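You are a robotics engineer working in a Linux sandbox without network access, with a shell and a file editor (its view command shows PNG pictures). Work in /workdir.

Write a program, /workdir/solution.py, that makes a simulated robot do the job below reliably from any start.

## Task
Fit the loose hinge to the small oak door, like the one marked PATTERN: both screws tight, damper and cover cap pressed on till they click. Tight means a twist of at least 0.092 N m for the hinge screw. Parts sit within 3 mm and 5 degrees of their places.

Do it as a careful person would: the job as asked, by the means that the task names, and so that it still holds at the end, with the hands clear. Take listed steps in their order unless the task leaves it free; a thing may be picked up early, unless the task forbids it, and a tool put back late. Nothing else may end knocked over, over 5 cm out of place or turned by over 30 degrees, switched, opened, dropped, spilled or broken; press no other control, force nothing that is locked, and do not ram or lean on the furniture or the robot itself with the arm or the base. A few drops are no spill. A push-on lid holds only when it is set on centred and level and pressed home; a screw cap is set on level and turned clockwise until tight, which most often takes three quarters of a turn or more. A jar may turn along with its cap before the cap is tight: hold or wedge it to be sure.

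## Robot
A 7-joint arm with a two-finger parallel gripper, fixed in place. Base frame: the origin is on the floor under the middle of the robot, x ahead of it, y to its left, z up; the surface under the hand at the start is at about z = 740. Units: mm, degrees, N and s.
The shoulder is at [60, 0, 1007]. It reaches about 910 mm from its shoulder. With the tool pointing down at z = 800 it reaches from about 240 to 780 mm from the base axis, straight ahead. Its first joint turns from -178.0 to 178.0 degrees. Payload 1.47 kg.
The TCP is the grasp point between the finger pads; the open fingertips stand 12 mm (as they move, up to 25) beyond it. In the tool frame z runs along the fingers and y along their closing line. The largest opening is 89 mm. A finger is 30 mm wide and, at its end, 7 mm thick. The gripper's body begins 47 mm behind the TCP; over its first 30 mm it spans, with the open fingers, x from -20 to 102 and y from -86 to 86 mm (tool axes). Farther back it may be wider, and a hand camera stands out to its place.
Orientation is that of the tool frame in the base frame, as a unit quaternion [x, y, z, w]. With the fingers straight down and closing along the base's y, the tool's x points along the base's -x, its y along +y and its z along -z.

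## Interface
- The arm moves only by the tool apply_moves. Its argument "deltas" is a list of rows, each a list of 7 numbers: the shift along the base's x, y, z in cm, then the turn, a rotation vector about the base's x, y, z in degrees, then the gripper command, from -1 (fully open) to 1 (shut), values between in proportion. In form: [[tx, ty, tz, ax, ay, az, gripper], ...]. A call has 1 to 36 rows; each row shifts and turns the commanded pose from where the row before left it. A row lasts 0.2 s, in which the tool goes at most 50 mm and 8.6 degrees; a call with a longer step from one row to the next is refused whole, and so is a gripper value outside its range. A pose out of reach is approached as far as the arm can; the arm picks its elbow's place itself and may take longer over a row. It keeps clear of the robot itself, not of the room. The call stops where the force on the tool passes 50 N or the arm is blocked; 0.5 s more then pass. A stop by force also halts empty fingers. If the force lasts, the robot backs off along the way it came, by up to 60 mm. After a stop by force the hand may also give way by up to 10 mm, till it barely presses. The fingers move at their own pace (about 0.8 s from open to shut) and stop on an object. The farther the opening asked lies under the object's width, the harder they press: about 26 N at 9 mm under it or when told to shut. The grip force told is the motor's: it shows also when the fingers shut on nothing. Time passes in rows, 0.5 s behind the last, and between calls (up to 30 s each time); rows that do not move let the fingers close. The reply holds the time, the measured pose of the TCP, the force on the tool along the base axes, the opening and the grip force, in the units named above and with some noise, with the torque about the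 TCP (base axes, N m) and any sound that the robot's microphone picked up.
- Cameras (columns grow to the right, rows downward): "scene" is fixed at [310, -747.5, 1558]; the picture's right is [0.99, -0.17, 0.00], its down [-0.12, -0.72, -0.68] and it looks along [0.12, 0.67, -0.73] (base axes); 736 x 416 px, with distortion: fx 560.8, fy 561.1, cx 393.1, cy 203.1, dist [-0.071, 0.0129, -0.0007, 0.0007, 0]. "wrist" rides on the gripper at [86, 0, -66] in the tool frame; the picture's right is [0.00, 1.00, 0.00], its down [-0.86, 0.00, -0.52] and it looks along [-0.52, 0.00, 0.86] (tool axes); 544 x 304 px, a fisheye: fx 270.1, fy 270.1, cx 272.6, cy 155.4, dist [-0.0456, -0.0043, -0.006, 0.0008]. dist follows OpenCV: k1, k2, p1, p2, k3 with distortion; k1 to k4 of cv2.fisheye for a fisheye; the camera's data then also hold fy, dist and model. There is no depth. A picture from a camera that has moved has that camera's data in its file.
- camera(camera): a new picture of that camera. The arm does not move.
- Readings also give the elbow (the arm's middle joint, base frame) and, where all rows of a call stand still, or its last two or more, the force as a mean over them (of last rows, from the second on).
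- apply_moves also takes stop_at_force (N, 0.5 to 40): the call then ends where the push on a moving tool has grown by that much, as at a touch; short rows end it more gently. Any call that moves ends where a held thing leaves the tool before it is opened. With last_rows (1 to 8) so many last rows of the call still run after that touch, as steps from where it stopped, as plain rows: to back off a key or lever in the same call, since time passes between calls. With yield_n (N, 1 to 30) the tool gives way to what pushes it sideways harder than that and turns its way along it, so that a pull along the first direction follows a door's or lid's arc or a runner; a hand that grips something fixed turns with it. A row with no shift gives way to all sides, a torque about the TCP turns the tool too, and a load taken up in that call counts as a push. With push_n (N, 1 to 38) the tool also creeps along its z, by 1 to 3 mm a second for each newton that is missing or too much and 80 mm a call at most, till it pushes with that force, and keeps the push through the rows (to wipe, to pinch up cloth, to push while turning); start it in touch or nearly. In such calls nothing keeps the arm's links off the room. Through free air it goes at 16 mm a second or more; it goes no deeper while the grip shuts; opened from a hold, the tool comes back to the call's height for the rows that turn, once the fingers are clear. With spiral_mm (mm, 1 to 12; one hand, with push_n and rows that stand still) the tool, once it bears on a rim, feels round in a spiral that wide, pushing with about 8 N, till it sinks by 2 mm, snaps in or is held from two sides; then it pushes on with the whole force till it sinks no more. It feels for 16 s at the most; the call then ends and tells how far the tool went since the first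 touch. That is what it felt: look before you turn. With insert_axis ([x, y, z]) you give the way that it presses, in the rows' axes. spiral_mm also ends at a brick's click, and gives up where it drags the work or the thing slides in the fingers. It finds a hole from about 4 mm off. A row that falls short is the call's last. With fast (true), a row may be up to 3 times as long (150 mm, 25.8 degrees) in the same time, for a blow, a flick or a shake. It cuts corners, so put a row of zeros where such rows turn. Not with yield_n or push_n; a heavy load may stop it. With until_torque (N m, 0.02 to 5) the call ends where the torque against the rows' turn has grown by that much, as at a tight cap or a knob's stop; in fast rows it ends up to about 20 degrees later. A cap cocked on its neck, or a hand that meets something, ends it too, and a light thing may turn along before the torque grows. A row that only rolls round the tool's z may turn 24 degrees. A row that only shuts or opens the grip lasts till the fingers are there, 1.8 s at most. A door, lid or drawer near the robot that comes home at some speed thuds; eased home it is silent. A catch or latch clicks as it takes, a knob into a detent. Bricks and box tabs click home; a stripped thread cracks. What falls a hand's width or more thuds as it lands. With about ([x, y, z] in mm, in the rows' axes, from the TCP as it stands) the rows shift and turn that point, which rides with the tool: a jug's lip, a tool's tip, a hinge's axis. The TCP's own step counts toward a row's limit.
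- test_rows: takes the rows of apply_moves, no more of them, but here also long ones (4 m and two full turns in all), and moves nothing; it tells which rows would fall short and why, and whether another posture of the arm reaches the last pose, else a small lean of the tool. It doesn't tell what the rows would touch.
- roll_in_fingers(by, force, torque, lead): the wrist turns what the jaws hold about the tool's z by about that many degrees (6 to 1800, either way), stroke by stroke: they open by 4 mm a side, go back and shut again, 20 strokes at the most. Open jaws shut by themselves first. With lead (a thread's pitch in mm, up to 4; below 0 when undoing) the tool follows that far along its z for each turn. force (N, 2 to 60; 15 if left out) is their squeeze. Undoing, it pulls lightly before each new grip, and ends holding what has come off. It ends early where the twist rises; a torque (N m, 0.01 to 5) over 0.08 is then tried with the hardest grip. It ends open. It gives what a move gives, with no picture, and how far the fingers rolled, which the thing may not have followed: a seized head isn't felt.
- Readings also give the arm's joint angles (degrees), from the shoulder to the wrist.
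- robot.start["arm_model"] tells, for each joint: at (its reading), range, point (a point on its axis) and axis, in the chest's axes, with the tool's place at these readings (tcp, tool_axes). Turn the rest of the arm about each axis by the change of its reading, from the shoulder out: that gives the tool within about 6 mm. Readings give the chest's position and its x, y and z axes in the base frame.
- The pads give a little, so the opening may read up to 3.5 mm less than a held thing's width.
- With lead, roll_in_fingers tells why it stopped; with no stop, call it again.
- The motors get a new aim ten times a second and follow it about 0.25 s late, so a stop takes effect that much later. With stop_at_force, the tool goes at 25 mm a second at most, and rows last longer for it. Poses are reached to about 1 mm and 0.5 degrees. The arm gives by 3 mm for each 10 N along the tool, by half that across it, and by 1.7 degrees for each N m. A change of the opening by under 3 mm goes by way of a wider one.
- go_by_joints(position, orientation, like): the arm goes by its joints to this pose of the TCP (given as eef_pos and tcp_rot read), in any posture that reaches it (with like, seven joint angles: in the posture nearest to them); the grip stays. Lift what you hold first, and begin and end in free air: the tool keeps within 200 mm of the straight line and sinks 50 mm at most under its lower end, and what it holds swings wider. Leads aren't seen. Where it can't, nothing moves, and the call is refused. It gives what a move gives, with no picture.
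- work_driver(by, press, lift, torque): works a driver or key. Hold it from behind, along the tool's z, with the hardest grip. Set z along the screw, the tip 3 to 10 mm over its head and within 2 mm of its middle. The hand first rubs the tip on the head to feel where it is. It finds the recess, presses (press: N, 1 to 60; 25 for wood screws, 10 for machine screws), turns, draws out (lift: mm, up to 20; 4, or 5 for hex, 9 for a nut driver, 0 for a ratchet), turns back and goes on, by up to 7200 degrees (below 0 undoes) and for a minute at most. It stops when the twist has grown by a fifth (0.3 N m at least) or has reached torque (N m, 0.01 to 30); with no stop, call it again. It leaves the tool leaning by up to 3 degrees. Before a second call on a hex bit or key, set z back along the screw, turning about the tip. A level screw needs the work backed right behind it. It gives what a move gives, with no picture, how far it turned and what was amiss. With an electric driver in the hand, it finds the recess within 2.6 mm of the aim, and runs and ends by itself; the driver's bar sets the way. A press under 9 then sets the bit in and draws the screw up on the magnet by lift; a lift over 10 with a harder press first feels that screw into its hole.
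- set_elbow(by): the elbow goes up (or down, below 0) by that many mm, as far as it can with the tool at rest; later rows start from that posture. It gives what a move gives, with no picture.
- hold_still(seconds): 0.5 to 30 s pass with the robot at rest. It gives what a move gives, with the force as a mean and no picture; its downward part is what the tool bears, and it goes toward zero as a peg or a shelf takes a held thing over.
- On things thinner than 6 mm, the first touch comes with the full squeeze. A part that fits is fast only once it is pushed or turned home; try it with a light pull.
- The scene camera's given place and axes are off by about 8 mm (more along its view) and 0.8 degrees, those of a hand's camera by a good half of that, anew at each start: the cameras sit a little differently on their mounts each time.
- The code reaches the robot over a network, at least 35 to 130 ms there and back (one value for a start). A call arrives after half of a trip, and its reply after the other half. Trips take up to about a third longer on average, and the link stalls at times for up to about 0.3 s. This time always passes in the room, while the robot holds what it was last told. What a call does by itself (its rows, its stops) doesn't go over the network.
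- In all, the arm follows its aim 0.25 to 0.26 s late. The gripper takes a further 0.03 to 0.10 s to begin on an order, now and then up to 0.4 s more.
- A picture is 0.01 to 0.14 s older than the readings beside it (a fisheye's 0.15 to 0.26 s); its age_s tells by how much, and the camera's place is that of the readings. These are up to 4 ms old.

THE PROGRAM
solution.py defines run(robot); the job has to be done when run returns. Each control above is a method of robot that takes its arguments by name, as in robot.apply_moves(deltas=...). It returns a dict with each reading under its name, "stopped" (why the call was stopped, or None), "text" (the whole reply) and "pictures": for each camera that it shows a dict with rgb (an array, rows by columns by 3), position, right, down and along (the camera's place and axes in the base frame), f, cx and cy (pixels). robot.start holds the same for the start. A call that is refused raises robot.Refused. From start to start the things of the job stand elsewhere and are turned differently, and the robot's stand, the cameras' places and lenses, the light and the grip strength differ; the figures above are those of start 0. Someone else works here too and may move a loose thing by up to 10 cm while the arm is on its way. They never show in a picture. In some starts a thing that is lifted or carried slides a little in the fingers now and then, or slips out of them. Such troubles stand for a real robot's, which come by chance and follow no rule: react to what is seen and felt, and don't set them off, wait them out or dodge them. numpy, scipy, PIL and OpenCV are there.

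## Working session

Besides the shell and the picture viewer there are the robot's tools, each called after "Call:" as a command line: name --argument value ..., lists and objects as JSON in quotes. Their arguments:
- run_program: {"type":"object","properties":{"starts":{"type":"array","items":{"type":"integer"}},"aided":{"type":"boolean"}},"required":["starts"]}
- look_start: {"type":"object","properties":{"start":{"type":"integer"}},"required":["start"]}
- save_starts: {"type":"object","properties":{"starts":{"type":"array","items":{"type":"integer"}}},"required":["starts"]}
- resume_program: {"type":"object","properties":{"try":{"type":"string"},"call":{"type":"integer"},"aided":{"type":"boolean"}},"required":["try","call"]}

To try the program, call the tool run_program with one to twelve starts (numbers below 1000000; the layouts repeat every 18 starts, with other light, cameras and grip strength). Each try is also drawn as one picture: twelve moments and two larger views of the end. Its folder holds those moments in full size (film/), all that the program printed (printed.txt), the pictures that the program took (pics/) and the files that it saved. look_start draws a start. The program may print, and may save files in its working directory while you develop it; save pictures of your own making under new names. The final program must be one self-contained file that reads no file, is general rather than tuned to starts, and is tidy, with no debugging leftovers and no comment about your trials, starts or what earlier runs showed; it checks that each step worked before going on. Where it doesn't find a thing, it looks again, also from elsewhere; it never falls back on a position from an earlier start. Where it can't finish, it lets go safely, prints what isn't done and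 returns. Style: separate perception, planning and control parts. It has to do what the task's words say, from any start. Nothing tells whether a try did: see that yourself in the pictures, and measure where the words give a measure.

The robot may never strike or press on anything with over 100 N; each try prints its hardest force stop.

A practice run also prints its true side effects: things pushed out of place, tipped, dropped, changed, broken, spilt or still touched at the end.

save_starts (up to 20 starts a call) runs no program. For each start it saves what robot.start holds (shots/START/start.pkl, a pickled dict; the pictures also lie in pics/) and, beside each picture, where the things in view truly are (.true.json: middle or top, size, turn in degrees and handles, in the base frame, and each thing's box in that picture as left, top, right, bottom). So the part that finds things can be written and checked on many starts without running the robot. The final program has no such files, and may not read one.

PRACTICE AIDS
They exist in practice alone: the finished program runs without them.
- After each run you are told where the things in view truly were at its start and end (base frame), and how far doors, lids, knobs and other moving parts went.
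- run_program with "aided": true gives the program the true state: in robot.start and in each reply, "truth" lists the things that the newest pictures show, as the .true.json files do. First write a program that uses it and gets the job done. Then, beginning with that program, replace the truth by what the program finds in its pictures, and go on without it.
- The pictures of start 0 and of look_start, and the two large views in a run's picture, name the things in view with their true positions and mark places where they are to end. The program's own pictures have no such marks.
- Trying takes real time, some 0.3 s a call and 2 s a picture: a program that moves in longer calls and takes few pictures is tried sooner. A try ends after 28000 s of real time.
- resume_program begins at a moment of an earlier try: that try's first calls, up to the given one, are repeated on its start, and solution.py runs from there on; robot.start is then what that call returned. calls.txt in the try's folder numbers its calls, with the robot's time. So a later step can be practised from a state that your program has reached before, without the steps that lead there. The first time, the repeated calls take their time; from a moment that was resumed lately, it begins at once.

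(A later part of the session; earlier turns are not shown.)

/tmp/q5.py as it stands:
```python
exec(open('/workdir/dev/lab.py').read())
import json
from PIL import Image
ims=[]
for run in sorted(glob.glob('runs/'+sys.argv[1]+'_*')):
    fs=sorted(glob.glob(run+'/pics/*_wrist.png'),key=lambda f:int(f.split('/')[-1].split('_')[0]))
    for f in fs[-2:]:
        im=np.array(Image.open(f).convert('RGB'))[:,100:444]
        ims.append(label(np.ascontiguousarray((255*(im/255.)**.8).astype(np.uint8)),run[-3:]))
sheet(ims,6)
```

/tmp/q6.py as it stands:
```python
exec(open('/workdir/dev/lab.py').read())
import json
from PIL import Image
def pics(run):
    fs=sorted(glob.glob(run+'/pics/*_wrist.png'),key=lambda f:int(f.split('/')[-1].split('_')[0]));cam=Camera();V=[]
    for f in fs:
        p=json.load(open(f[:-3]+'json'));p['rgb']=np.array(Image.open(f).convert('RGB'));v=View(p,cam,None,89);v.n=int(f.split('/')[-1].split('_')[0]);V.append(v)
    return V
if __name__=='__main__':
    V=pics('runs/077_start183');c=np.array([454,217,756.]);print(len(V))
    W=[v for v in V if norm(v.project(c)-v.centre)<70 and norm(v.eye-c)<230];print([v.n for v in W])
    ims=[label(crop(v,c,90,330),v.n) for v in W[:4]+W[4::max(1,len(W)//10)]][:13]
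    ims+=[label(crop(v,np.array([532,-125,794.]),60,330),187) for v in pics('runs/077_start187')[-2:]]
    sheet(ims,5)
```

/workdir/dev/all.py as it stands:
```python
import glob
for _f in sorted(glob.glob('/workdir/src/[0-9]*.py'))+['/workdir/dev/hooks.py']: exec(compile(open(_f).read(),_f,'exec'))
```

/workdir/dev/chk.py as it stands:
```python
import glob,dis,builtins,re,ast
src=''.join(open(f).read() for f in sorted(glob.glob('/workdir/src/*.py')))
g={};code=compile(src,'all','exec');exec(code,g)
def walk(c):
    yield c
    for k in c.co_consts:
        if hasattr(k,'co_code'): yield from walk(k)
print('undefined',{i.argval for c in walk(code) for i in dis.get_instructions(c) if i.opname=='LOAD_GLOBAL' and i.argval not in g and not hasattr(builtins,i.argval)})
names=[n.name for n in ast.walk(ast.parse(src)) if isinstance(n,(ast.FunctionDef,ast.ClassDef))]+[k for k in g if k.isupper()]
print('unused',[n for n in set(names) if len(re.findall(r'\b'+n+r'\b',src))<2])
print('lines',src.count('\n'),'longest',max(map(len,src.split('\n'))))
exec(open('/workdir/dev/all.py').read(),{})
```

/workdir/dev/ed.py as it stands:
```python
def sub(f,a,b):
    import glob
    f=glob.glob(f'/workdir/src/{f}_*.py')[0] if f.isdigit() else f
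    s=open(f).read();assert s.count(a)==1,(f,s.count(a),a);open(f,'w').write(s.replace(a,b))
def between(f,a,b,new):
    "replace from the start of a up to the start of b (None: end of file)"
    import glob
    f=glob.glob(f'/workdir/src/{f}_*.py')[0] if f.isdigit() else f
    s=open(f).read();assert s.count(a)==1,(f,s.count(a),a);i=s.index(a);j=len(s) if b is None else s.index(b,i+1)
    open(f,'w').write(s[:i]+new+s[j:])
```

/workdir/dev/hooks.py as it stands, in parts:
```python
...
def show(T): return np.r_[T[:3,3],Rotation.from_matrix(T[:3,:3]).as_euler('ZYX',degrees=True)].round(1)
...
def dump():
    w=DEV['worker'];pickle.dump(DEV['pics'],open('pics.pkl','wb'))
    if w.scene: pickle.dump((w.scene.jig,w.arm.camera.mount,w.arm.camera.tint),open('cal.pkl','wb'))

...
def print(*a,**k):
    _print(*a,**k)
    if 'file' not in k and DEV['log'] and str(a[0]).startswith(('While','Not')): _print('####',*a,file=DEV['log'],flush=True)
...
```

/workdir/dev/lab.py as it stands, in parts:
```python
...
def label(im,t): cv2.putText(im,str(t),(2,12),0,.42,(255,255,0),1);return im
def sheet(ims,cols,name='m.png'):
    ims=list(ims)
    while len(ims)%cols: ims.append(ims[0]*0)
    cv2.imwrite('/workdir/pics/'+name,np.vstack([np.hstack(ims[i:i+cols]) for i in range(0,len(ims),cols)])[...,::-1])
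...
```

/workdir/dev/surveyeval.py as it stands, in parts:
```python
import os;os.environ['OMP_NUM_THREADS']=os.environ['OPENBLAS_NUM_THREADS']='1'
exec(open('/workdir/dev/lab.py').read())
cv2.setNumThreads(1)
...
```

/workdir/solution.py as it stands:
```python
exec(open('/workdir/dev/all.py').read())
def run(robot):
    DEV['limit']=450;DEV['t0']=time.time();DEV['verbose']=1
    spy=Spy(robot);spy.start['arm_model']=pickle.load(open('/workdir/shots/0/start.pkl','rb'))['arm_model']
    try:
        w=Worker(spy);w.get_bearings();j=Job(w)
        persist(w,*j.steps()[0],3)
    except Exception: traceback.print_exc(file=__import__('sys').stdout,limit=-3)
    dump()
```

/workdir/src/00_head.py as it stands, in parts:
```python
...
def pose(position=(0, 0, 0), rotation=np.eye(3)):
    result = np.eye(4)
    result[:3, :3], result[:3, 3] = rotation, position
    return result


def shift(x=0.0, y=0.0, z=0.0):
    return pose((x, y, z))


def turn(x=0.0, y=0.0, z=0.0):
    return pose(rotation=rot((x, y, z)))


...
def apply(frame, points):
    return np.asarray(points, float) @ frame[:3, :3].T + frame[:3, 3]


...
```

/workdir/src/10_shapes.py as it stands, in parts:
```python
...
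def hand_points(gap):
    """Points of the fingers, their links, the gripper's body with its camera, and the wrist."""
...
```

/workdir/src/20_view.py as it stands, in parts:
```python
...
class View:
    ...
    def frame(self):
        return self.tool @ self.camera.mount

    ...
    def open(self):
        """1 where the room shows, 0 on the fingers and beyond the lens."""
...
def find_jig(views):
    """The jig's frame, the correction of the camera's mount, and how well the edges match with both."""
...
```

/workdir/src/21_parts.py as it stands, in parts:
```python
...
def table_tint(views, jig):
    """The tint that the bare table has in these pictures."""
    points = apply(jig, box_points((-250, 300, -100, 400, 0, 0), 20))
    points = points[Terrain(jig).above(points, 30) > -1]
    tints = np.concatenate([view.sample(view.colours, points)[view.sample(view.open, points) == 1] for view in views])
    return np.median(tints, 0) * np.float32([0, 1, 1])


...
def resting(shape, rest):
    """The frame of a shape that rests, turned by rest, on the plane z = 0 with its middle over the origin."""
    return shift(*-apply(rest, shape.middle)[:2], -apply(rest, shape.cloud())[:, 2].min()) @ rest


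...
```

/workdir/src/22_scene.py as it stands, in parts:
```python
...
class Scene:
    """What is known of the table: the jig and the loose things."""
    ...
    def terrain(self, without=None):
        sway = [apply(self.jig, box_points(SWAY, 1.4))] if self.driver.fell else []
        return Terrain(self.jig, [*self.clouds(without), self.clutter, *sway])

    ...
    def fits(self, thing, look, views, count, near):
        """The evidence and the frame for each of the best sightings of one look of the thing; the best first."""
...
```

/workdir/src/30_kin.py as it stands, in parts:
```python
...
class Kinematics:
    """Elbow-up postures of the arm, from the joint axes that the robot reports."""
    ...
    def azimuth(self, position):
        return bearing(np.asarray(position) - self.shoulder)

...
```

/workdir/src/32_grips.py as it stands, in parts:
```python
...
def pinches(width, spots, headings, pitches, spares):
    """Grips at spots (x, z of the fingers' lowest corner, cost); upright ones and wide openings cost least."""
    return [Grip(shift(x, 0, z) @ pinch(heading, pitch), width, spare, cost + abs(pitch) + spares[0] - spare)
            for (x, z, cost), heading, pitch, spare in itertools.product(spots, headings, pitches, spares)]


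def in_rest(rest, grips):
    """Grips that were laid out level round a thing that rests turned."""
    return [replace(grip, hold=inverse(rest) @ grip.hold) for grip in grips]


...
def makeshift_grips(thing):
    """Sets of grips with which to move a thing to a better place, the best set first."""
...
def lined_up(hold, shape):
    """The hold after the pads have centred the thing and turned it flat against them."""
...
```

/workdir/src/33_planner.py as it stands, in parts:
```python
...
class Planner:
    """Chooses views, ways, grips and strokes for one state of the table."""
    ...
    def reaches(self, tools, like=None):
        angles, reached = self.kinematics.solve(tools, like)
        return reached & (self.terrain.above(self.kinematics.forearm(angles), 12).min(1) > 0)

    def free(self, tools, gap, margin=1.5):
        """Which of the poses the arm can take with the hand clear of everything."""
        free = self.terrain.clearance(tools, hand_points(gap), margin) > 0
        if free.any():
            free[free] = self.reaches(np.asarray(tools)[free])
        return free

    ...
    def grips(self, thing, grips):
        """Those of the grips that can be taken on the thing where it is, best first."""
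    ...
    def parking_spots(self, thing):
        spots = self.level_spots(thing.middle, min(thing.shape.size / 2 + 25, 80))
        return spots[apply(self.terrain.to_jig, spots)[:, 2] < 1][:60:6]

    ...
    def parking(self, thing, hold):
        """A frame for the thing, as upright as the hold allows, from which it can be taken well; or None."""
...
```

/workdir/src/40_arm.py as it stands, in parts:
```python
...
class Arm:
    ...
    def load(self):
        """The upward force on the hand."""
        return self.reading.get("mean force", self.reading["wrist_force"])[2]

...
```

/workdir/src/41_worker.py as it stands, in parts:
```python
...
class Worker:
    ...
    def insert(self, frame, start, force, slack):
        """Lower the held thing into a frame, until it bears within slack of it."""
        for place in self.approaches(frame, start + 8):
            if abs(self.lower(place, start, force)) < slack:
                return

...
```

```bash
cd /workdir && python3 dev/chk.py && cat src/*.py > solution.py && python3 -m py_compile solution.py && diff solution_076.py solution.py; cp solution.py solution_081.py
```

```text
undefined set()
unused []
lines 2025 longest 130
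264a265
> HINGE_FROM_BELOW = replace(HINGE, rods=HINGE.bulk[:1], rings=())
279c280,281
< RESTS = {HINGE: (turn(y=-14),), SCREW: (turn(), SCREW_LYING), DAMPER: CLIP_RESTS, CAP: CLIP_RESTS, DRIVER: (DRIVER_LYING,)}
---
> HINGE_RESTS = (turn(y=-14), turn(y=58), UPSIDE_DOWN)   # from the second, on its cup's edge, it sinks back into the first
> RESTS = {HINGE: HINGE_RESTS, SCREW: (turn(), SCREW_LYING), DAMPER: CLIP_RESTS, CAP: CLIP_RESTS, DRIVER: (DRIVER_LYING,)}
591a594,598
> def steel_cue(colours, scale):
>     """Glints close together, as round the hinge's cup."""
>     return 1.3 * blur(glint_cue(colours, scale), 11 * scale)
> 
> 
688a696,703
> def fit_overturned(views, point, floor):
>     """The score and frame of the hinge that lies on its back, flat or leant on its flange, with its cup near the point."""
>     feet = level_shifts(24, 4) @ shift(*point[:2], floor)
>     rests = [shift(x=HINGE.middle[0]) @ resting(HINGE, turn(x=roll)) for roll in (140, 180, 220)]
>     groups = [feet @ turn(z=heading) @ rest for rest in rests for heading in range(0, 360, 8)]
>     return best_of(HINGE_FROM_BELOW, groups, views, 2, (3, 3, 3, 10, 10, 5))
> 
> 
771a787
>         self.overturned = Thing(HINGE, steel_cue, (16, 32), fit_overturned, self.hinge.sure)   # the hinge's other look
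829,830c845,846
<     def candidates(self, thing, views, count, near=None):
<         """The evidence and the frame for each of the thing's best sightings, all over or near a point; the best first."""
---
>     def fits(self, thing, look, views, count, near):
>         """The evidence and the frame for each of the best sightings of one look of the thing; the best first."""
832c848
<         sightings = [(point, vote) for point, vote in self.sightings(thing, views, bare, known)
---
>         sightings = [(point, vote) for point, vote in self.sightings(look, views, bare, known)
836c852
<                 if thing.cue is glint_cue:
---
>                 if look.cue is glint_cue:
839c855
<                 score, frame = max((thing.fit(clear, point, floor) for floor in floors), key=score_of)
---
>                 score, frame = max((look.fit(clear, point, floor) for floor in floors), key=score_of)
844a861,869
>     def candidates(self, thing, views, count, near=None):
>         """The evidence and the frames for where the thing may be, all over or near a point; the best first."""
>         results = self.fits(thing, thing, views, count, near)
>         if thing is self.hinge and all(score < thing.sure for score, _ in results):
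>             for score, frame in self.fits(thing, self.overturned, views, min(count, 5), near)[:1]:
>                 upright = self.fits(thing, thing, views, 2, apply(frame, HINGE.middle))   # which has a similar outline
>                 results += [found for found in upright if found[0] > thing.sure] or [(score, frame)]
>         return sorted(results, key=score_of, reverse=True)
> 
1032a1058,1061
> # Taken from the end of its arm with the hand nearly level, an overturned hinge can be swung over onto its cup.
> BACK_SPOTS = [(x, z, abs(x + 65) / 2 + 2 * z) for x in (-45, -55, -65, -75) for z in (-19, -16, -13)]
> RIGHTING_GRIPS = in_rest(UPSIDE_DOWN, pinches(18, BACK_SPOTS, (0,), (60,), (16, 8)))
> BACK_GRIPS = in_rest(UPSIDE_DOWN, pinches(18, BACK_SPOTS, (0, 180), PITCHES, (16, 8)))
1094a1124,1125
>     if thing.shape is HINGE and thing.inverted:
>         return [RIGHTING_GRIPS, askew(BACK_GRIPS, (0,))]
```

Call:
run_program --starts '[191,192,193,194,195,196,197,198,199,200,201,202]'

```text
start 191: the program ran to its end; ended at 853 s after 409 calls; force stops 0; side effects: none; picture: runs/081_start191/film.png
truly, at the start (base frame, mm): loose cup hinge middle [641.0, 53.0, 762.0], turned 30.0 degrees; hinge screw middle [561.0, -466.0, 748.0], turned 83.0 degrees; hinge screw middle [451.0, -465.0, 748.0], turned 40.0 degrees; clip-on damper middle [394.0, -200.0, 750.0], turned 167.0 degrees; hinge cover cap middle [401.0, -108.0, 746.0], turned -116.0 degrees; orange cross screwdriver middle [639.0, -405.0, 833.0], turned 0.0 degrees; yellow plug middle [612.0, -491.0, 746.0], turned -176.0 degrees; red plug middle [613.0, -550.0, 746.0], turned -135.0 degrees
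truly, at the end (base frame, mm): loose cup hinge middle [568.0, -275.0, 776.0], turned -90.0 degrees; hinge screw middle [611.0, -299.0, 768.0], turned 37.0 degrees; hinge screw middle [610.0, -251.0, 768.0], turned 81.0 degrees; clip-on damper middle [582.0, -275.0, 795.0], turned -90.0 degrees; hinge cover cap middle [535.0, -275.0, 791.0], turned 90.0 degrees; orange cross screwdriver middle [640.0, -406.0, 833.0], turned 0.0 degrees; yellow plug middle [612.0, -491.0, 746.0], turned -176.0 degrees; red plug middle [613.0, -550.0, 746.0], turned -135.0 degrees
The hinge is fitted.

start 192: the program ran to its end; ended at 1059 s after 556 calls; force stops 0; side effects: none; picture: runs/081_start192/film.png
truly, at the start (base frame, mm): loose cup hinge middle [623.0, 222.0, 753.0], turned 28.0 degrees; hinge screw middle [397.0, -189.0, 748.0], turned 120.0 degrees; hinge screw middle [622.0, -306.0, 748.0], turned -173.0 degrees; clip-on damper middle [432.0, 8.0, 750.0], turned 148.0 degrees; hinge cover cap middle [756.0, 160.0, 746.0], turned 14.0 degrees
truly, at the end (base frame, mm): loose cup hinge middle [518.0, -126.0, 776.0], turned -90.0 degrees; hinge screw middle [561.0, -149.0, 768.0], turned -143.0 degrees; clip-on damper middle [531.0, -126.0, 795.0], turned -90.0 degrees; hinge cover cap middle [484.0, -126.0, 791.0], turned -90.0 degrees
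While trying to seat the hinge: it slipped out of the fingers.
While trying to set the first screw: the screw is no longer where it was.
The hinge is fitted.

start 193: the program ran to its end; ended at 844 s after 440 calls; force stops 0; side effects: none; picture: runs/081_start193/film.png
truly, at the start (base frame, mm): loose cup hinge middle [631.0, 17.0, 755.0], turned -38.0 degrees; hinge screw middle [454.0, -476.0, 748.0], turned -156.0 degrees; hinge screw middle [481.0, -176.0, 748.0], turned 174.0 degrees; clip-on damper middle [529.0, -11.0, 750.0], turned 73.0 degrees; hinge cover cap middle [417.0, -149.0, 746.0], turned -116.0 degrees; orange cross screwdriver middle [639.0, -455.0, 833.0], turned 0.0 degrees; yellow plug middle [612.0, -541.0, 746.0], turned -176.0 degrees; red plug middle [613.0, -600.0, 746.0], turned -135.0 degrees
truly, at the end (base frame, mm): loose cup hinge middle [568.0, -325.0, 776.0], turned -90.0 degrees; hinge screw middle [611.0, -349.0, 768.0], turned -177.0 degrees; hinge screw middle [611.0, -301.0, 768.0], turned -53.0 degrees; clip-on damper middle [582.0, -325.0, 795.0], turned -90.0 degrees; hinge cover cap middle [535.0, -325.0, 791.0], turned -90.0 degrees; orange cross screwdriver middle [640.0, -455.0, 833.0], turned 0.0 degrees; yellow plug middle [612.0, -541.0, 746.0], turned -176.0 degrees; red plug middle [613.0, -600.0, 746.0], turned -135.0 degrees
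While trying to set the first screw: the screw has slid too far in the fingers.
The hinge is fitted.

start 194: the program ran to its end; ended at 874 s after 430 calls; force stops 0; side effects: none; picture: runs/081_start194/film.png
truly, at the start (base frame, mm): loose cup hinge middle [546.0, -471.0, 755.0], turned 169.0 degrees; hinge screw middle [159.0, -527.0, 748.0], turned -144.0 degrees; hinge screw middle [18.0, -559.0, 748.0], turned 167.0 degrees; clip-on damper middle [270.0, -419.0, 750.0], turned 9.0 degrees; hinge cover cap middle [200.0, -356.0, 746.0], turned -88.0 degrees
truly, at the end (base frame, mm): loose cup hinge middle [208.0, -596.0, 776.0], turned -135.0 degrees; hinge screw middle [221.0, -643.0, 768.0], turned -107.0 degrees; hinge screw middle [254.0, -609.0, 768.0], turned -154.0 degrees; clip-on damper middle [217.0, -606.0, 795.0], turned -135.0 degrees; hinge cover cap middle [184.0, -572.0, 791.0], turned -135.0 degrees
The hinge is fitted.

start 195: the program ran to its end; ended at 1331 s after 752 calls; force stops 0; side effects: none; picture: runs/081_start195/film.png
truly, at the start (base frame, mm): loose cup hinge middle [703.0, 130.0, 751.0], turned -116.0 degrees; hinge screw middle [603.0, -425.0, 748.0], turned 60.0 degrees; hinge screw middle [465.0, -314.0, 748.0], turned -110.0 degrees; clip-on damper middle [441.0, -60.0, 750.0], turned 106.0 degrees; hinge cover cap middle [660.0, 7.0, 746.0], turned 137.0 degrees
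truly, at the end (base frame, mm): loose cup hinge middle [667.0, -288.0, 776.0], turned -45.0 degrees; hinge screw middle [714.0, -275.0, 768.0], turned 69.0 degrees; hinge screw middle [680.0, -241.0, 768.0], turned -81.0 degrees; clip-on damper middle [676.0, -278.0, 795.0], turned -45.0 degrees; hinge cover cap middle [643.0, -312.0, 791.0], turned -45.0 degrees
While trying to seat the hinge: it slipped out of the fingers.
While trying to set the first screw: the screw has slid too far in the fingers.
While trying to set the first screw: the screw is no longer where it was.
While trying to press the damper on: it slipped out of the fingers.
While trying to press the cover cap on: it slipped out of the fingers.
While trying to press the cover cap on: it slipped out of the fingers.
The hinge is fitted.

start 196: the program ran to its end; ended at 823 s after 402 calls; force stops 0; side effects: none; picture: runs/081_start196/film.png
truly, at the start (base frame, mm): loose cup hinge middle [404.0, 147.0, 751.0], turned -64.0 degrees; hinge screw middle [416.0, -209.0, 748.0], turned 72.0 degrees; hinge screw middle [746.0, -62.0, 748.0], turned -86.0 degrees; clip-on damper middle [517.0, 302.0, 750.0], turned 180.0 degrees; hinge cover cap middle [698.0, 357.0, 746.0], turned -85.0 degrees; orange cross screwdriver middle [589.0, -155.0, 833.0], turned 0.0 degrees; yellow plug middle [562.0, -241.0, 746.0], turned -176.0 degrees; red plug middle [563.0, -300.0, 746.0], turned -135.0 degrees; red link lead middle [505.0, -412.0, 743.0]
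truly, at the end (base frame, mm): loose cup hinge middle [518.0, -24.0, 776.0], turned -91.0 degrees; hinge screw middle [560.0, -49.0, 768.0], turned 26.0 degrees; clip-on damper middle [532.0, -25.0, 795.0], turned -91.0 degrees; hinge cover cap middle [485.0, -24.0, 791.0], turned 89.0 degrees; orange cross screwdriver middle [591.0, -155.0, 833.0], turned 0.0 degrees; yellow plug middle [562.0, -241.0, 746.0], turned -176.0 degrees; red plug middle [563.0, -300.0, 746.0], turned -135.0 degrees; red link lead middle [505.0, -412.0, 743.0]
The hinge is fitted.

start 197: the program ran to its end; ended at 768 s after 383 calls; force stops 0; side effects: none; picture: runs/081_start197/film.png
truly, at the start (base frame, mm): loose cup hinge middle [794.0, 131.0, 751.0], turned 122.0 degrees; hinge screw middle [435.0, -378.0, 748.0], turned -118.0 degrees; hinge screw middle [462.0, -380.0, 748.0], turned 162.0 degrees; clip-on damper middle [465.0, 101.0, 750.0], turned -150.0 degrees; hinge cover cap middle [509.0, 207.0, 746.0], turned -30.0 degrees; orange cross screwdriver middle [589.0, -305.0, 833.0], turned 0.0 degrees; yellow plug middle [562.0, -391.0, 746.0], turned -176.0 degrees; red plug middle [563.0, -450.0, 746.0], turned -135.0 degrees; red link lead middle [505.0, -562.0, 743.0]
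truly, at the end (base frame, mm): loose cup hinge middle [518.0, -175.0, 776.0], turned -90.0 degrees; clip-on damper middle [532.0, -175.0, 795.0], turned -90.0 degrees; hinge cover cap middle [485.0, -176.0, 791.0], turned 90.0 degrees; orange cross screwdriver middle [590.0, -306.0, 833.0], turned 1.0 degrees; yellow plug middle [562.0, -391.0, 746.0], turned -176.0 degrees; red plug middle [563.0, -450.0, 746.0], turned -135.0 degrees; red link lead middle [505.0, -562.0, 743.0]
The hinge is fitted.

start 198: the program ran to its end; ended at 1699 s after 956 calls; force stops 0; side effects: none; picture: runs/081_start198/film.png
truly, at the start (base frame, mm): loose cup hinge middle [778.0, 46.0, 752.0], turned 144.0 degrees; hinge screw middle [442.0, -249.0, 748.0], turned -101.0 degrees; hinge screw middle [452.0, -327.0, 748.0], turned 121.0 degrees; clip-on damper middle [378.0, -204.0, 750.0], turned 170.0 degrees; hinge cover cap middle [430.0, -141.0, 746.0], turned 5.0 degrees; orange cross screwdriver middle [639.0, -455.0, 833.0], turned 0.0 degrees
truly, at the end (base frame, mm): loose cup hinge middle [568.0, -325.0, 776.0], turned -90.0 degrees; hinge screw middle [611.0, -349.0, 768.0], turned -154.0 degrees; hinge screw middle [610.0, -301.0, 768.0], turned 152.0 degrees; clip-on damper middle [582.0, -325.0, 795.0], turned -90.0 degrees; hinge cover cap middle [535.0, -325.0, 791.0], turned -90.0 degrees; orange cross screwdriver middle [640.0, -456.0, 833.0], turned 0.0 degrees
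While trying to seat the hinge: the hinge does not come to lie well.
While trying to seat the hinge: the hinge does not come to lie well.
While trying to set the first screw: it slipped out of the fingers.
The hinge is fitted.

start 199: the program ran to its end; ended at 812 s after 392 calls; force stops 0; side effects: none; picture: runs/081_start199/film.png
truly, at the start (base frame, mm): loose cup hinge middle [502.0, 500.0, 762.0], turned -85.0 degrees; hinge screw middle [696.0, 10.0, 748.0], turned -110.0 degrees; clip-on damper middle [523.0, 163.0, 750.0], turned 126.0 degrees; hinge cover cap middle [413.0, 383.0, 746.0], turned -48.0 degrees
truly, at the end (base frame, mm): loose cup hinge middle [667.0, 207.0, 776.0], turned -45.0 degrees; hinge screw middle [680.0, 254.0, 768.0], turned -159.0 degrees; clip-on damper middle [676.0, 217.0, 795.0], turned -45.0 degrees; hinge cover cap middle [643.0, 184.0, 791.0], turned 135.0 degrees
The hinge is fitted.

start 200: the program ran to its end; ended at 1220 s after 657 calls; force stops 0; side effects: none; picture: runs/081_start200/film.png
truly, at the start (base frame, mm): loose cup hinge middle [690.0, 367.0, 762.0], turned -65.0 degrees; hinge screw middle [442.0, 134.0, 748.0], turned -41.0 degrees; hinge screw middle [716.0, -67.0, 743.0], turned -15.0 degrees; clip-on damper middle [480.0, 366.0, 750.0], turned -15.0 degrees; hinge cover cap middle [556.0, 391.0, 746.0], turned -169.0 degrees
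truly, at the end (base frame, mm): loose cup hinge middle [568.0, 24.0, 776.0], turned -90.0 degrees; clip-on damper middle [582.0, 24.0, 795.0], turned -90.0 degrees; hinge cover cap middle [535.0, 24.0, 791.0], turned -90.0 degrees
While trying to set the second screw: the fingers did not get down to the screw.
While trying to press the cover cap on: it slipped out of the fingers.
The hinge is fitted.

start 201: the program ran to its end; ended at 867 s after 409 calls; force stops 0; side effects: none; picture: runs/081_start201/film.png
truly, at the start (base frame, mm): loose cup hinge middle [435.0, 267.0, 751.0], turned -104.0 degrees; hinge screw middle [642.0, 261.0, 748.0], turned -17.0 degrees; hinge screw middle [723.0, 194.0, 748.0], turned -67.0 degrees; clip-on damper middle [266.0, 617.0, 750.0], turned -149.0 degrees; hinge cover cap middle [566.0, 266.0, 746.0], turned 137.0 degrees
truly, at the end (base frame, mm): loose cup hinge middle [675.0, 368.0, 776.0], turned 0.0 degrees; clip-on damper middle [675.0, 382.0, 795.0], turned 0.0 degrees; hinge cover cap middle [675.0, 335.0, 791.0], turned -180.0 degrees
The hinge is fitted.

start 202: the program ran to its end; ended at 1125 s after 627 calls; force stops 0; side effects: none; picture: runs/081_start202/film.png
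truly, at the start (base frame, mm): loose cup hinge middle [569.0, -128.0, 754.0], turned -9.0 degrees; clip-on damper middle [471.0, -433.0, 750.0], turned 8.0 degrees; hinge cover cap middle [473.0, -306.0, 746.0], turned -176.0 degrees; orange cross screwdriver middle [639.0, -505.0, 833.0], turned 0.0 degrees
truly, at the end (base frame, mm): loose cup hinge middle [568.0, -375.0, 776.0], turned -90.0 degrees; clip-on damper middle [582.0, -375.0, 795.0], turned -90.0 degrees; hinge cover cap middle [535.0, -375.0, 791.0], turned 90.0 degrees; orange cross screwdriver middle [639.0, -505.0, 833.0], turned 0.0 degrees
While trying to set the first screw: it slipped out of the fingers.
While trying to set the first screw: it slipped out of the fingers.
The hinge is fitted.
```

```bash
cd /workdir; python3 /tmp/q5.py 081; cp pics/m.png pics/m2.png; cat > /tmp/q7.py <<'EOF'
exec(open('/tmp/q6.py').read().split('if __name__')[0])
V=pics('runs/081_start198');W=V[15:15+84];ims=[]
for v in W:
    im=cv2.resize((255*(v.rgb[20:290,110:434]/255.)**.8).astype(np.uint8),(168,140),interpolation=cv2.INTER_AREA);ims.append(label(im,v.n))
sheet(ims,12)
EOF
python3 /tmp/q7.py
```

```text
(no output)
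```

View /workdir/pics/m2.png

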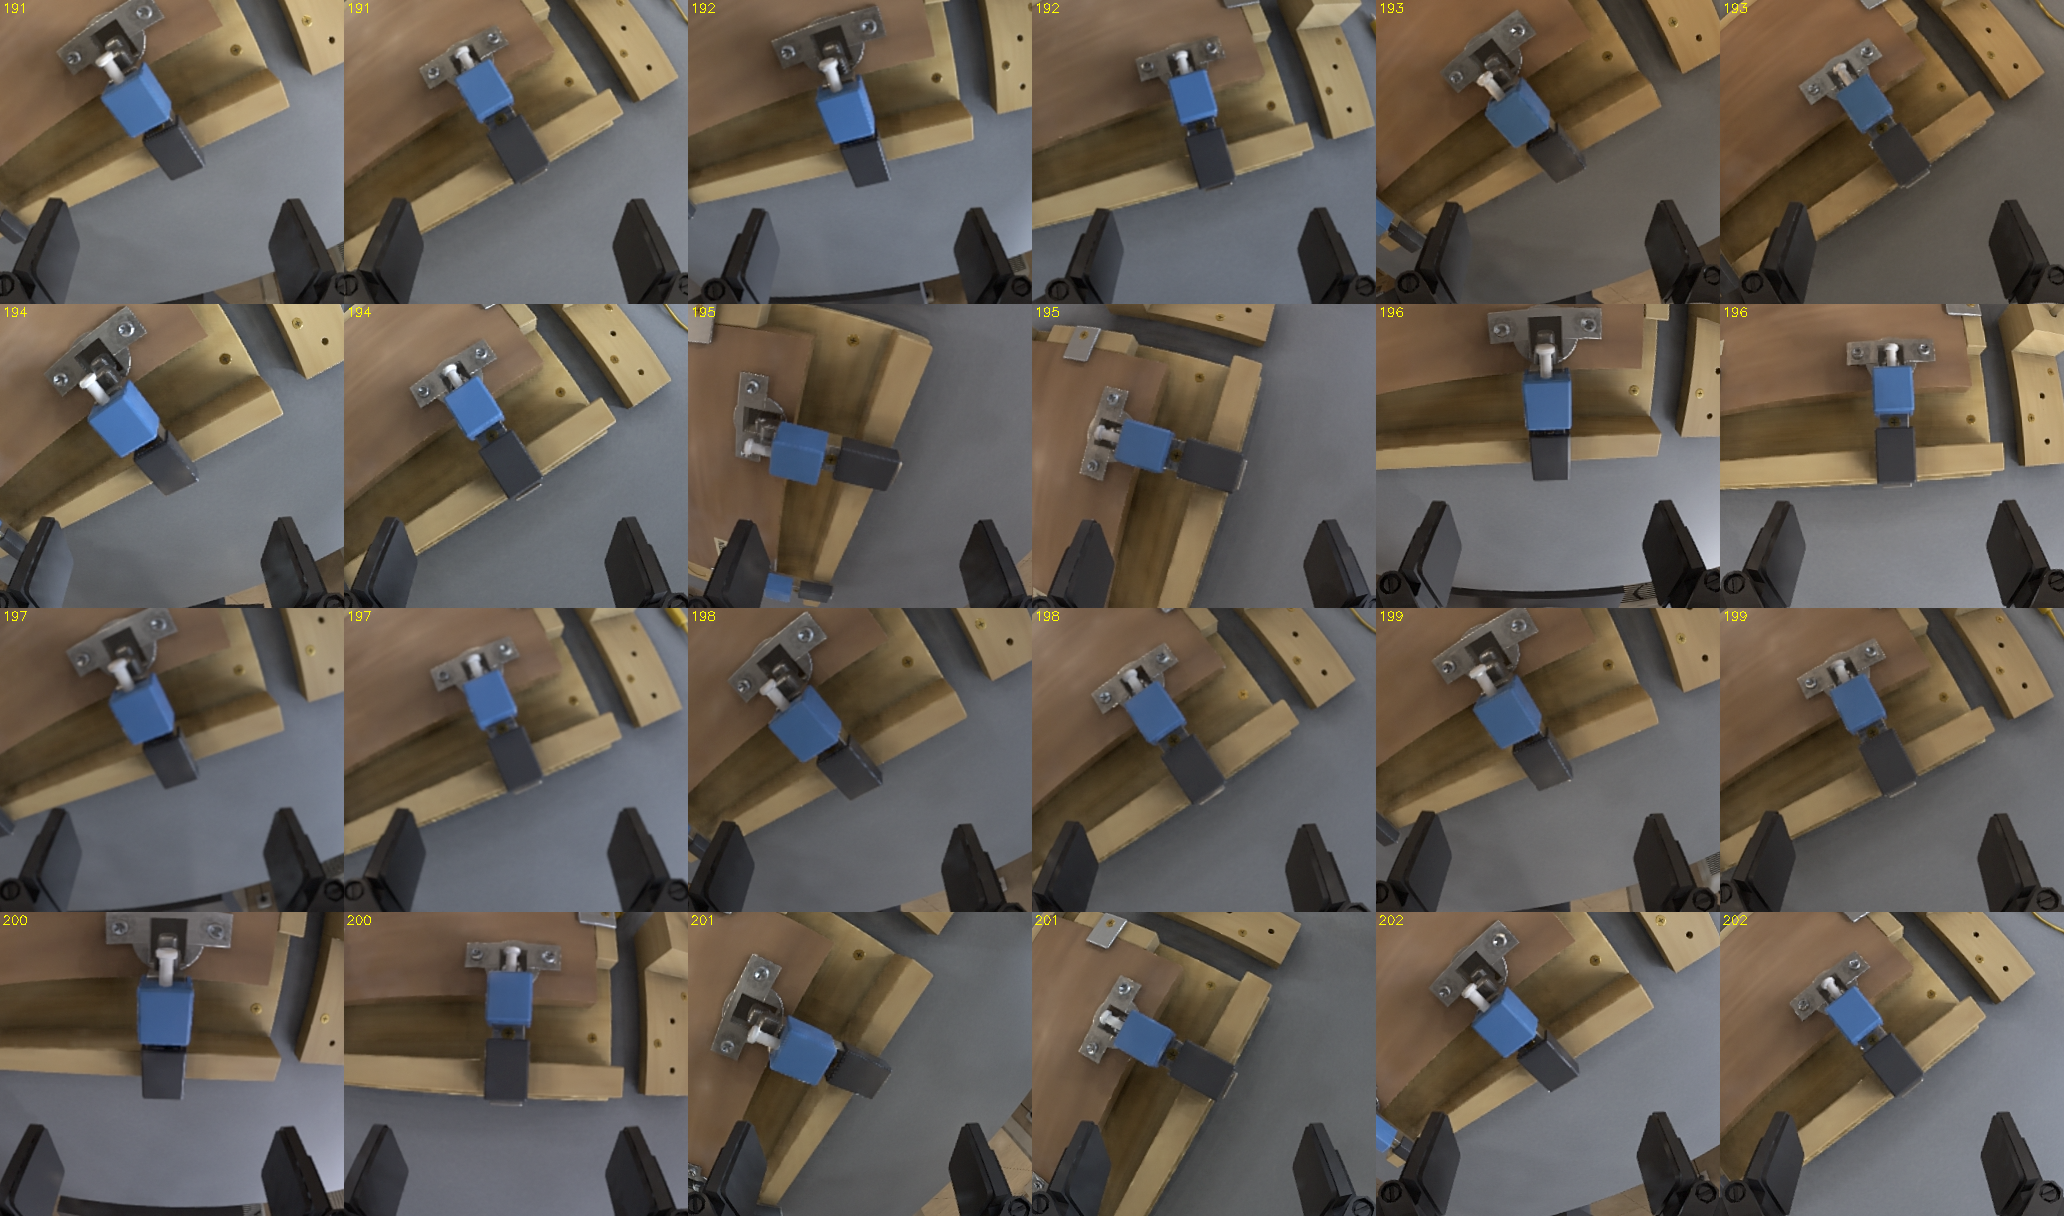

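View /workdir/pics/m.png

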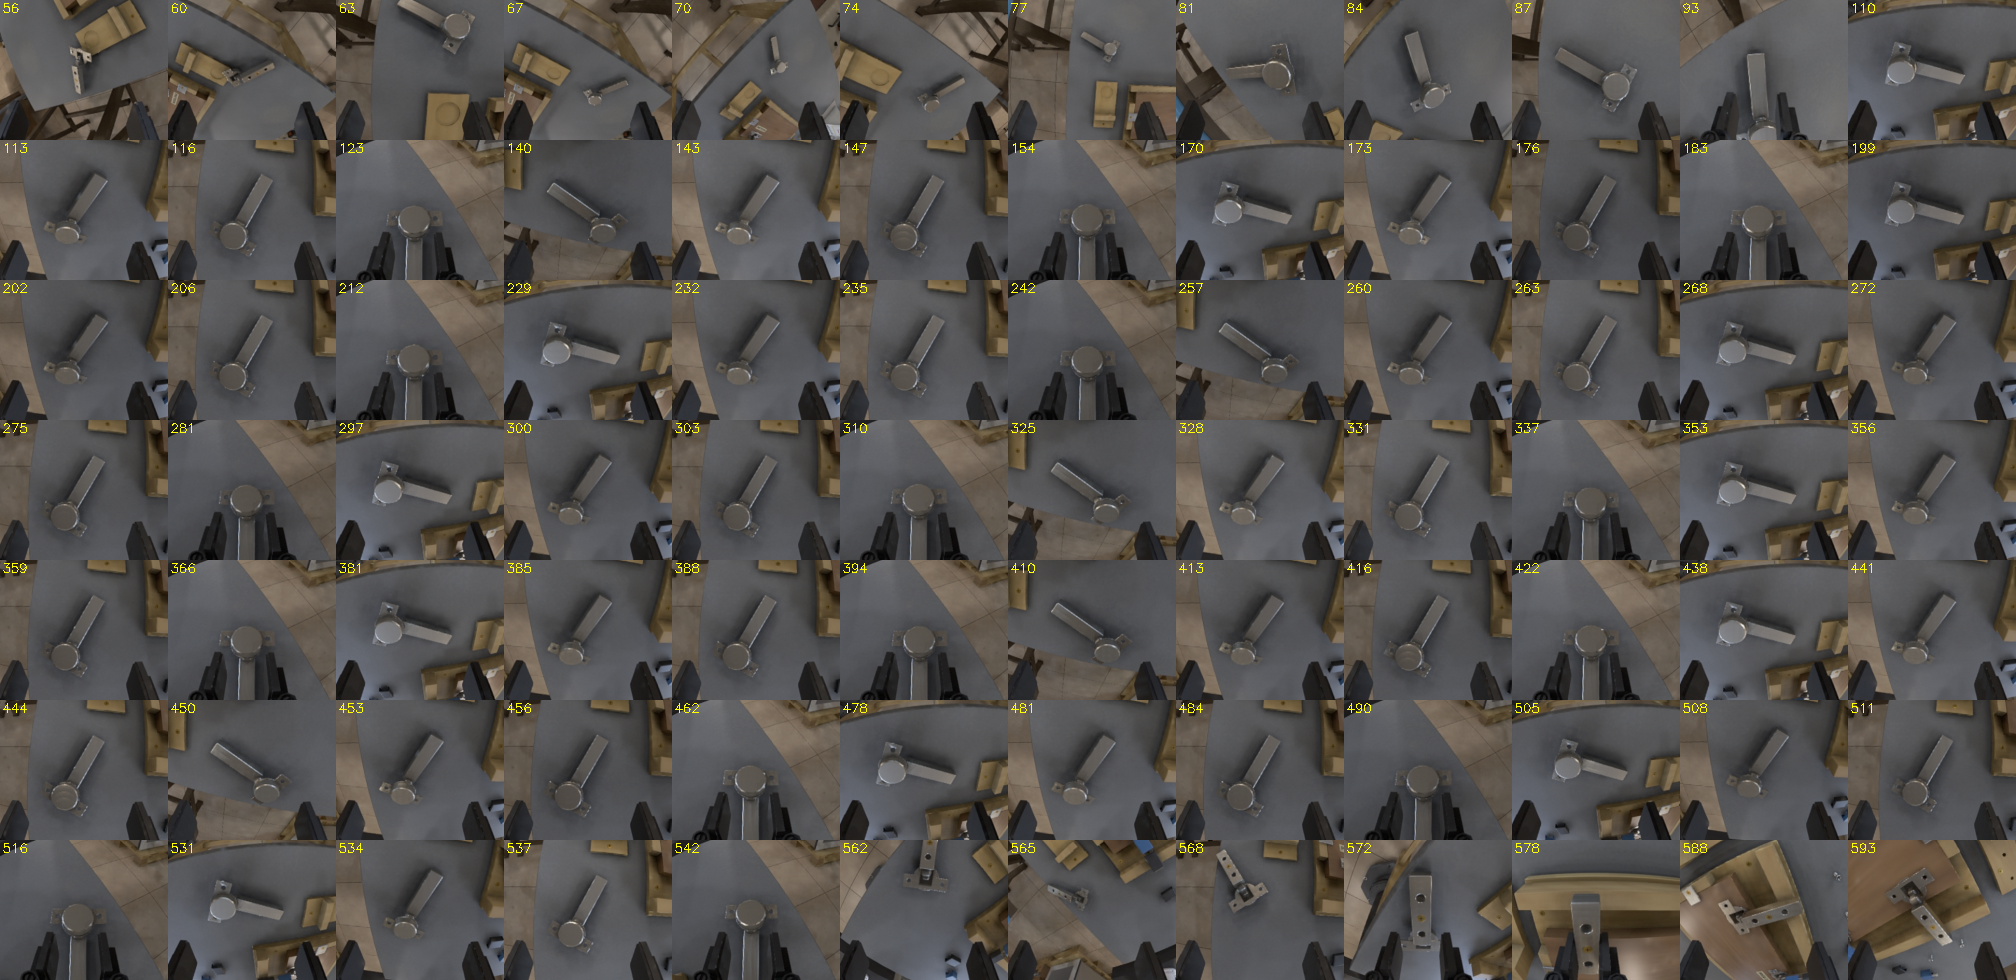

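```bash
cd /workdir && cat > /tmp/q10.py <<'EOF'
exec(open('/tmp/q6.py').read().split('if __name__')[0])
V=pics('runs/081_start198');cam=V[0].camera
jig,sc=find_jig(V[1:5]);s=Scene(jig);cam.tint=table_tint(V[1:12],jig)
st=pickle.load(open('/workdir/shots/0/start.pkl','rb'));K=Kinematics(st)
W=[v for v in V if v.n in (170,173,176)];near=W[1].eye+185*W[1].frame[:3,2]
sc,s.hinge.frame=s.fits(s.hinge,s.overturned,W,1,near)[0];print(sc,show(s.hinge.frame))
pickle.dump((jig,s.hinge.frame),open('/tmp/h198.pkl','wb'))
P=Planner(K,s.terrain(s.hinge));g=next(P.grips(s.hinge,RIGHTING_GRIPS))
for d in (-3,-2,-1,0,1,2):
    hold=g.hold@turn(y=d);f=P.parking(s.hinge,hold);print(d,round((HINGE_RESTS[1]@hold)[2,2],3),None if f is None else show(f),flush=True)
EOF
time python3 /tmp/q10.py
```

```text
1.130952146856429 [ 480.4    45.46  762.44  153.94   -0.29 -179.56]
-3 -0.423 [481.49  45.25 760.49 153.72   0.   180.  ]
-2 -0.438 [481.49  45.25 760.49 153.72   0.   180.  ]
-1 -0.454 [481.49  45.25 760.49 153.72   0.   180.  ]
0 -0.469 [481.49  45.25 760.49 153.72   0.   180.  ]
1 -0.485 [481.49  45.25 760.49 153.72   0.   180.  ]
2 -0.5 [481.49  45.25 760.49 153.72   0.   180.  ]
real	0m5.338s
user	0m5.633s
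sys	0m0.116s
```

```bash
cd /workdir && cat > /tmp/q11.py <<'EOF'
exec(open('/workdir/dev/lab.py').read())
jig,fr=pickle.load(open('/tmp/h198.pkl','rb'));s=Scene(jig);s.hinge.frame=fr
K=Kinematics(pickle.load(open('/workdir/shots/0/start.pkl','rb')));P=Planner(K,s.terrain(s.hinge));g=next(P.grips(s.hinge,RIGHTING_GRIPS));hold=g.hold
rest=resting(HINGE,HINGE_RESTS[1]);print(apply(rest @ hold, hand_points(20))[:, 2].min())
for spot in P.parking_spots(s.hinge):
    inwards = pose(spot) @ turn(z=K.azimuth(spot) + 180)
    frames = np.array([inwards @ turn(z=angle) @ rest for angle in range(-180, 180, 30)])
    a,b=P.free(shift(z=2) @ frames @ hold, 40),P.reaches(shift(z=HOVER) @ frames @ hold)
    c=[int(next(P.grips(replace(s.hinge,frame=f),GRIPS[HINGE]),None) is not None) for f in frames[a&b]]
    print(spot,a*1,b*1,c)
EOF
time python3 /tmp/q11.py; sed -n 1,76p src/30_kin.py; grep -n "def reaches" -A12 src/33_planner.py; grep -n "def level_spots" -A14 src/33_planner.py
```

```text
-6.686029005037568
[513.45  29.47 739.39] [0 0 0 0 0 0 0 0 0 0 0 0] [0 1 1 1 1 1 0 1 1 1 1 1] []
[464.95   5.46 739.39] [0 0 0 0 0 0 0 0 0 0 0 0] [0 1 1 1 1 1 1 1 1 1 1 1] []
[440.74 -18.48 739.39] [0 0 0 0 0 0 0 0 0 0 0 0] [0 1 1 1 1 1 1 1 1 1 1 1] []
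[416.45 -18.55 739.39] [0 0 0 0 0 0 0 0 0 0 0 0] [0 1 1 1 1 1 1 1 1 1 1 1] []
[416.67 -90.15 739.39] [0 0 0 0 0 0 0 0 0 0 0 0] [0 1 1 1 1 1 1 1 1 1 1 1] []
[ 417.24 -281.05  739.39] [0 0 0 0 0 0 0 0 0 0 0 0] [0 1 1 1 1 1 0 1 1 1 1 1] []
[ 417.03 -209.46  739.39] [0 0 0 0 0 0 0 0 0 0 0 0] [0 1 1 1 1 1 1 1 1 1 1 1] []
[ 417.31 -304.92  739.39] [0 0 0 0 0 0 0 0 0 0 0 0] [0 1 1 1 1 0 0 0 1 1 1 1] []
[392.09   5.24 739.39] [0 0 0 0 0 0 0 0 0 0 0 0] [0 0 1 1 1 1 1 1 1 1 1 0] []
[ 392.89 -257.26  739.39] [0 0 0 0 0 0 0 0 0 0 0 0] [0 1 1 1 1 1 1 1 1 1 1 1] []
# ======================================================================================================================
# Planning
# ======================================================================================================================

class Kinematics:
    """Elbow-up postures of the arm, from the joint axes that the robot reports."""

    def __init__(self, start):
        model, chest = start["arm_model"], np.array(start["chest position"])
        self.home = np.array(model["at"])
        self.limits = np.array(model["range"]) + [6, -6]
        self.points = np.array(model["point"]) + chest
        self.axes = unit(np.array(model["axis"]))
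        self.tool = pose(np.array(model["tcp"]) + chest, rot(rotvec(np.array(model["tool_axes"]).T)))
        self.shoulder = self.points[0]

    def azimuth(self, position):
        return bearing(np.asarray(position) - self.shoulder)

    def radius(self, position):
        return norm((position - self.shoulder)[..., :2])

    def easier(self, position):
        """The level direction in which a place gets easier to reach."""
        return rot(self.azimuth(position) * Z) @ X * np.sign(480 - self.radius(position))

    def forward(self, angles):
        """For each posture, the tool's pose and a point on and the direction of each joint's axis."""
        frames, points, axes = np.tile(np.eye(4), (len(angles), 1, 1)), [], []
        for point, axis, change in zip(self.points, self.axes, (angles - self.home).T):
            points.append(frames[:, :3, :3] @ point + frames[:, :3, 3])
            axes.append(frames[:, :3, :3] @ axis)
            frames[:, :3, :3] = frames[:, :3, :3] @ rot(change[:, None] * axis)
            frames[:, :3, 3] = points[-1] - frames[:, :3, :3] @ point
        return frames @ self.tool, np.stack(points, 1), np.stack(axes, 1)

    def forearm(self, angles):
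        """For each posture, points on the underside of the wrist and forearm."""
        points = self.forward(angles)[1]
        underside = np.vstack([circle(Z, 60, 30)[0] - 35 * Z, circle(Z, 28, 30)[0][::2] - 65 * Z])
        return (np.linspace(points[:, 4], points[:, 3], 8, axis=1)[:, :5, None] + underside).reshape(len(angles), -1, 3)

    def solve(self, tools, like=None):
        """Joint angles for each tool pose, and whether they reach it."""
        tools = np.asarray(tools)
        angles = np.full((len(tools), 7), (0, 20, 0, 100, 0, 60, 0) if like is None else like, float)
        if like is None:
            angles[:, 0] = self.azimuth(tools[:, :3, 3] - 200 * tools[:, :3, 2])
            angles[:, 6] = wrap(angles[:, 0] - heading_of(tools))
        freedom, unsolved = np.array([1, 1, 0.4, 1, 1, 1, 1]), np.ones(len(tools), bool)
        for _ in range(50):
            now, points, axes = self.forward(angles[unsolved])
            error = np.c_[(tools[unsolved, :3, 3] - now[:, :3, 3]) / 300,
                          np.radians(rotvec(tools[unsolved, :3, :3] @ now[:, :3, :3].transpose(0, 2, 1)))]
            jacobian = np.concatenate([np.cross(axes, now[:, None, :3, 3] - points) / 300, axes], 2) * freedom[:, None]
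            pull = np.linalg.solve(jacobian.transpose(0, 2, 1) @ jacobian + 2e-3 * np.eye(6), error[..., None])
            step = np.degrees(jacobian @ pull)[..., 0] * freedom
            step /= np.maximum(1, np.abs(step).max(1, keepdims=True) / 20)
            angles[unsolved] = np.clip(angles[unsolved] + step, *self.limits.T)
            unsolved[unsolved] = np.abs(error).max(1) > 1e-3
            if not unsolved.any():
                break
        stretch = norm(self.forward(angles)[1][:, 4] - self.shoulder)
        full = norm(self.points[3] - self.shoulder) + norm(self.points[4] - self.points[3])
        return angles, ~unsolved & (stretch < full - 6)

    def twisted(self, angles, tool):
        """Whether the arm holds the tool in another posture than the one that is planned with."""
        return np.abs(self.solve([tool])[0][0] - angles).max() > 110

    def within_reach(self, tool, like=None):
        """The pose, drawn in or pushed out as far as the arm needs."""
        tools = np.array([pose(way * self.easier(tool[:3, 3])) @ tool for way in range(0, 200, 6)])
        return tools[self.solve(tools, like)[1].argmax()]


31:    def reaches(self, tools, like=None):
32-        angles, reached = self.kinematics.solve(tools, like)
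33-        return reached & (self.terrain.above(self.kinematics.forearm(angles), 12).min(1) > 0)
34-
35-    def free(self, tools, gap, margin=1.5):
36-        """Which of the poses the arm can take with the hand clear of everything."""
37-        free = self.terrain.clearance(tools, hand_points(gap), margin) > 0
38-        if free.any():
39-            free[free] = self.reaches(np.asarray(tools)[free])
40-        return free
41-
42-    def views(self, target, reach, count, twist=0):
43-        """Tool poses that see the target from directions as different as the arm and the surroundings allow."""
151:    def level_spots(self, near, room):
152-        """Spots with that much bare, level ground round them; near ones that are easy to reach come first."""
153-        x0, x1, _, y1 = TABLE
154-        spots = apply(self.terrain.jig, box_points((x0 + 70, x1 - 70, -170, y1 - 70, 0, 0), 25))
155-        spots[:, 2] -= self.terrain.above(spots)
156-        around = np.concatenate([circle(Z, radius, 15)[0] for radius in line(5, room, 15)])
157-        spots = spots[np.abs(self.terrain.above(spots[:, None] + around, 12)).max(1) < 1]
158-        awkward = np.maximum(np.abs(self.kinematics.radius(spots) - 520) - 70, 0)
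159-        return spots[np.argsort(norm(spots - near) + 2 * awkward)]
160-
161-    def proving(self, shape, frame, hold):
162-        """A frame, turned like the given one, in which the held thing just touches bare ground; and that ground's height."""
163-        spots, cloud = self.level_spots(frame[:3, 3], 32), shape.cloud(8) @ frame[:3, :3].T
164-        for spot in sorted(spots, key=lambda spot: -round(spot[2])):
165-            proving = pose(spot - cloud[:, 2].min() * Z, frame[:3, :3])
real	0m0.780s
user	0m1.043s
sys	0m0.048s
```

```bash
cd /workdir && python3 - <<'EOF'
import sys;sys.path.insert(0,'dev')
from ed import *
between('32','# Taken from the end of its arm','# Held at the edge','''BACK_GRIPS = in_rest(UPSIDE_DOWN, pinches(18, [(x, z, 2 * z - x / 2) for x in (-45, -55, -65, -75) for z in (-19, -16, -13)],
                                          (0, 180), PITCHES, (16, 8)))
# Taken at the very end of its arm with the hand nearly level, an overturned hinge can be swung over onto its cup.
RIGHTING_GRIPS = in_rest(UPSIDE_DOWN, pinches(18, [(-76, -19, 0), (-76, -16, 6)], (0,), (60,), (16, 8)))
''')
EOF
python3 dev/chk.py; cat > /tmp/q12.py <<'EOF'
exec(open('/workdir/dev/lab.py').read())
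K=Kinematics(pickle.load(open('/workdir/shots/0/start.pkl','rb')));rest=resting(HINGE,HINGE_RESTS[1]);rng=np.random.default_rng(0)
for g in RIGHTING_GRIPS[::2]: print([round(apply(rest @ g.hold@shift(z=20)@turn(y=d)@shift(z=-20), hand_points(20))[:, 2].min(),1) for d in (-1,0,1)])
for run in sorted(glob.glob('runs/065_*')):
    jig=pickle.load(open(run+'/cal.pkl','rb'))[0];s=Scene(jig);out=[]
    for spot in ((-200,60),(-40,360)):
        s.hinge.frame=jig@shift(*spot)@turn(z=rng.uniform(0,360))@resting(HINGE,UPSIDE_DOWN);P=Planner(K,s.terrain(s.hinge));steps=''
        while s.hinge.inverted and len(steps)<4:
            f=next((f for gs in makeshift_grips(s.hinge) for g in P.grips(s.hinge,gs) if (f:=P.parking(s.hinge,lined_up(g.hold@turn(y=rng.uniform(-.7,.7)),HINGE))) is not None),None)
            if f is None: steps+='x';break
            s.hinge.frame=f;steps+='b' if s.hinge.inverted else 'R'
        out.append(steps)
    print(run,out,flush=True)
EOF
time python3 /tmp/q12.py; cat src/*.py | diff solution_081.py -
```

```text
undefined set()
unused []
lines 2025 longest 130
[np.float64(17.4), np.float64(19.6), np.float64(21.9)]
[np.float64(15.8), np.float64(18.0), np.float64(20.3)]
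runs/065_start137 ['bR', 'R']
runs/065_start138 ['bR', 'bR']
runs/065_start139 ['R', 'bR']
runs/065_start140 ['bR', 'bR']
runs/065_start141 ['bR', 'bR']
runs/065_start142 ['bR', 'bR']
runs/065_start143 ['bR', 'R']
runs/065_start144 ['bR', 'bR']
runs/065_start146 ['R', 'bR']
runs/065_start147 ['R', 'bR']
runs/065_start148 ['R', 'R']
runs/065_start154 ['bR', 'bR']
1058,1061c1058,1061
< # Taken from the end of its arm with the hand nearly level, an overturned hinge can be swung over onto its cup.
< BACK_SPOTS = [(x, z, abs(x + 65) / 2 + 2 * z) for x in (-45, -55, -65, -75) for z in (-19, -16, -13)]
< RIGHTING_GRIPS = in_rest(UPSIDE_DOWN, pinches(18, BACK_SPOTS, (0,), (60,), (16, 8)))
< BACK_GRIPS = in_rest(UPSIDE_DOWN, pinches(18, BACK_SPOTS, (0, 180), PITCHES, (16, 8)))
---
> BACK_GRIPS = in_rest(UPSIDE_DOWN, pinches(18, [(x, z, 2 * z - x / 2) for x in (-45, -55, -65, -75) for z in (-19, -16, -13)],
>                                           (0, 180), PITCHES, (16, 8)))
> # Taken at the very end of its arm with the hand nearly level, an overturned hinge can be swung over onto its cup.
> RIGHTING_GRIPS = in_rest(UPSIDE_DOWN, pinches(18, [(-76, -19, 0), (-76, -16, 6)], (0,), (60,), (16, 8)))
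real	0m27.599s
user	0m30.235s
sys	0m0.119s
```

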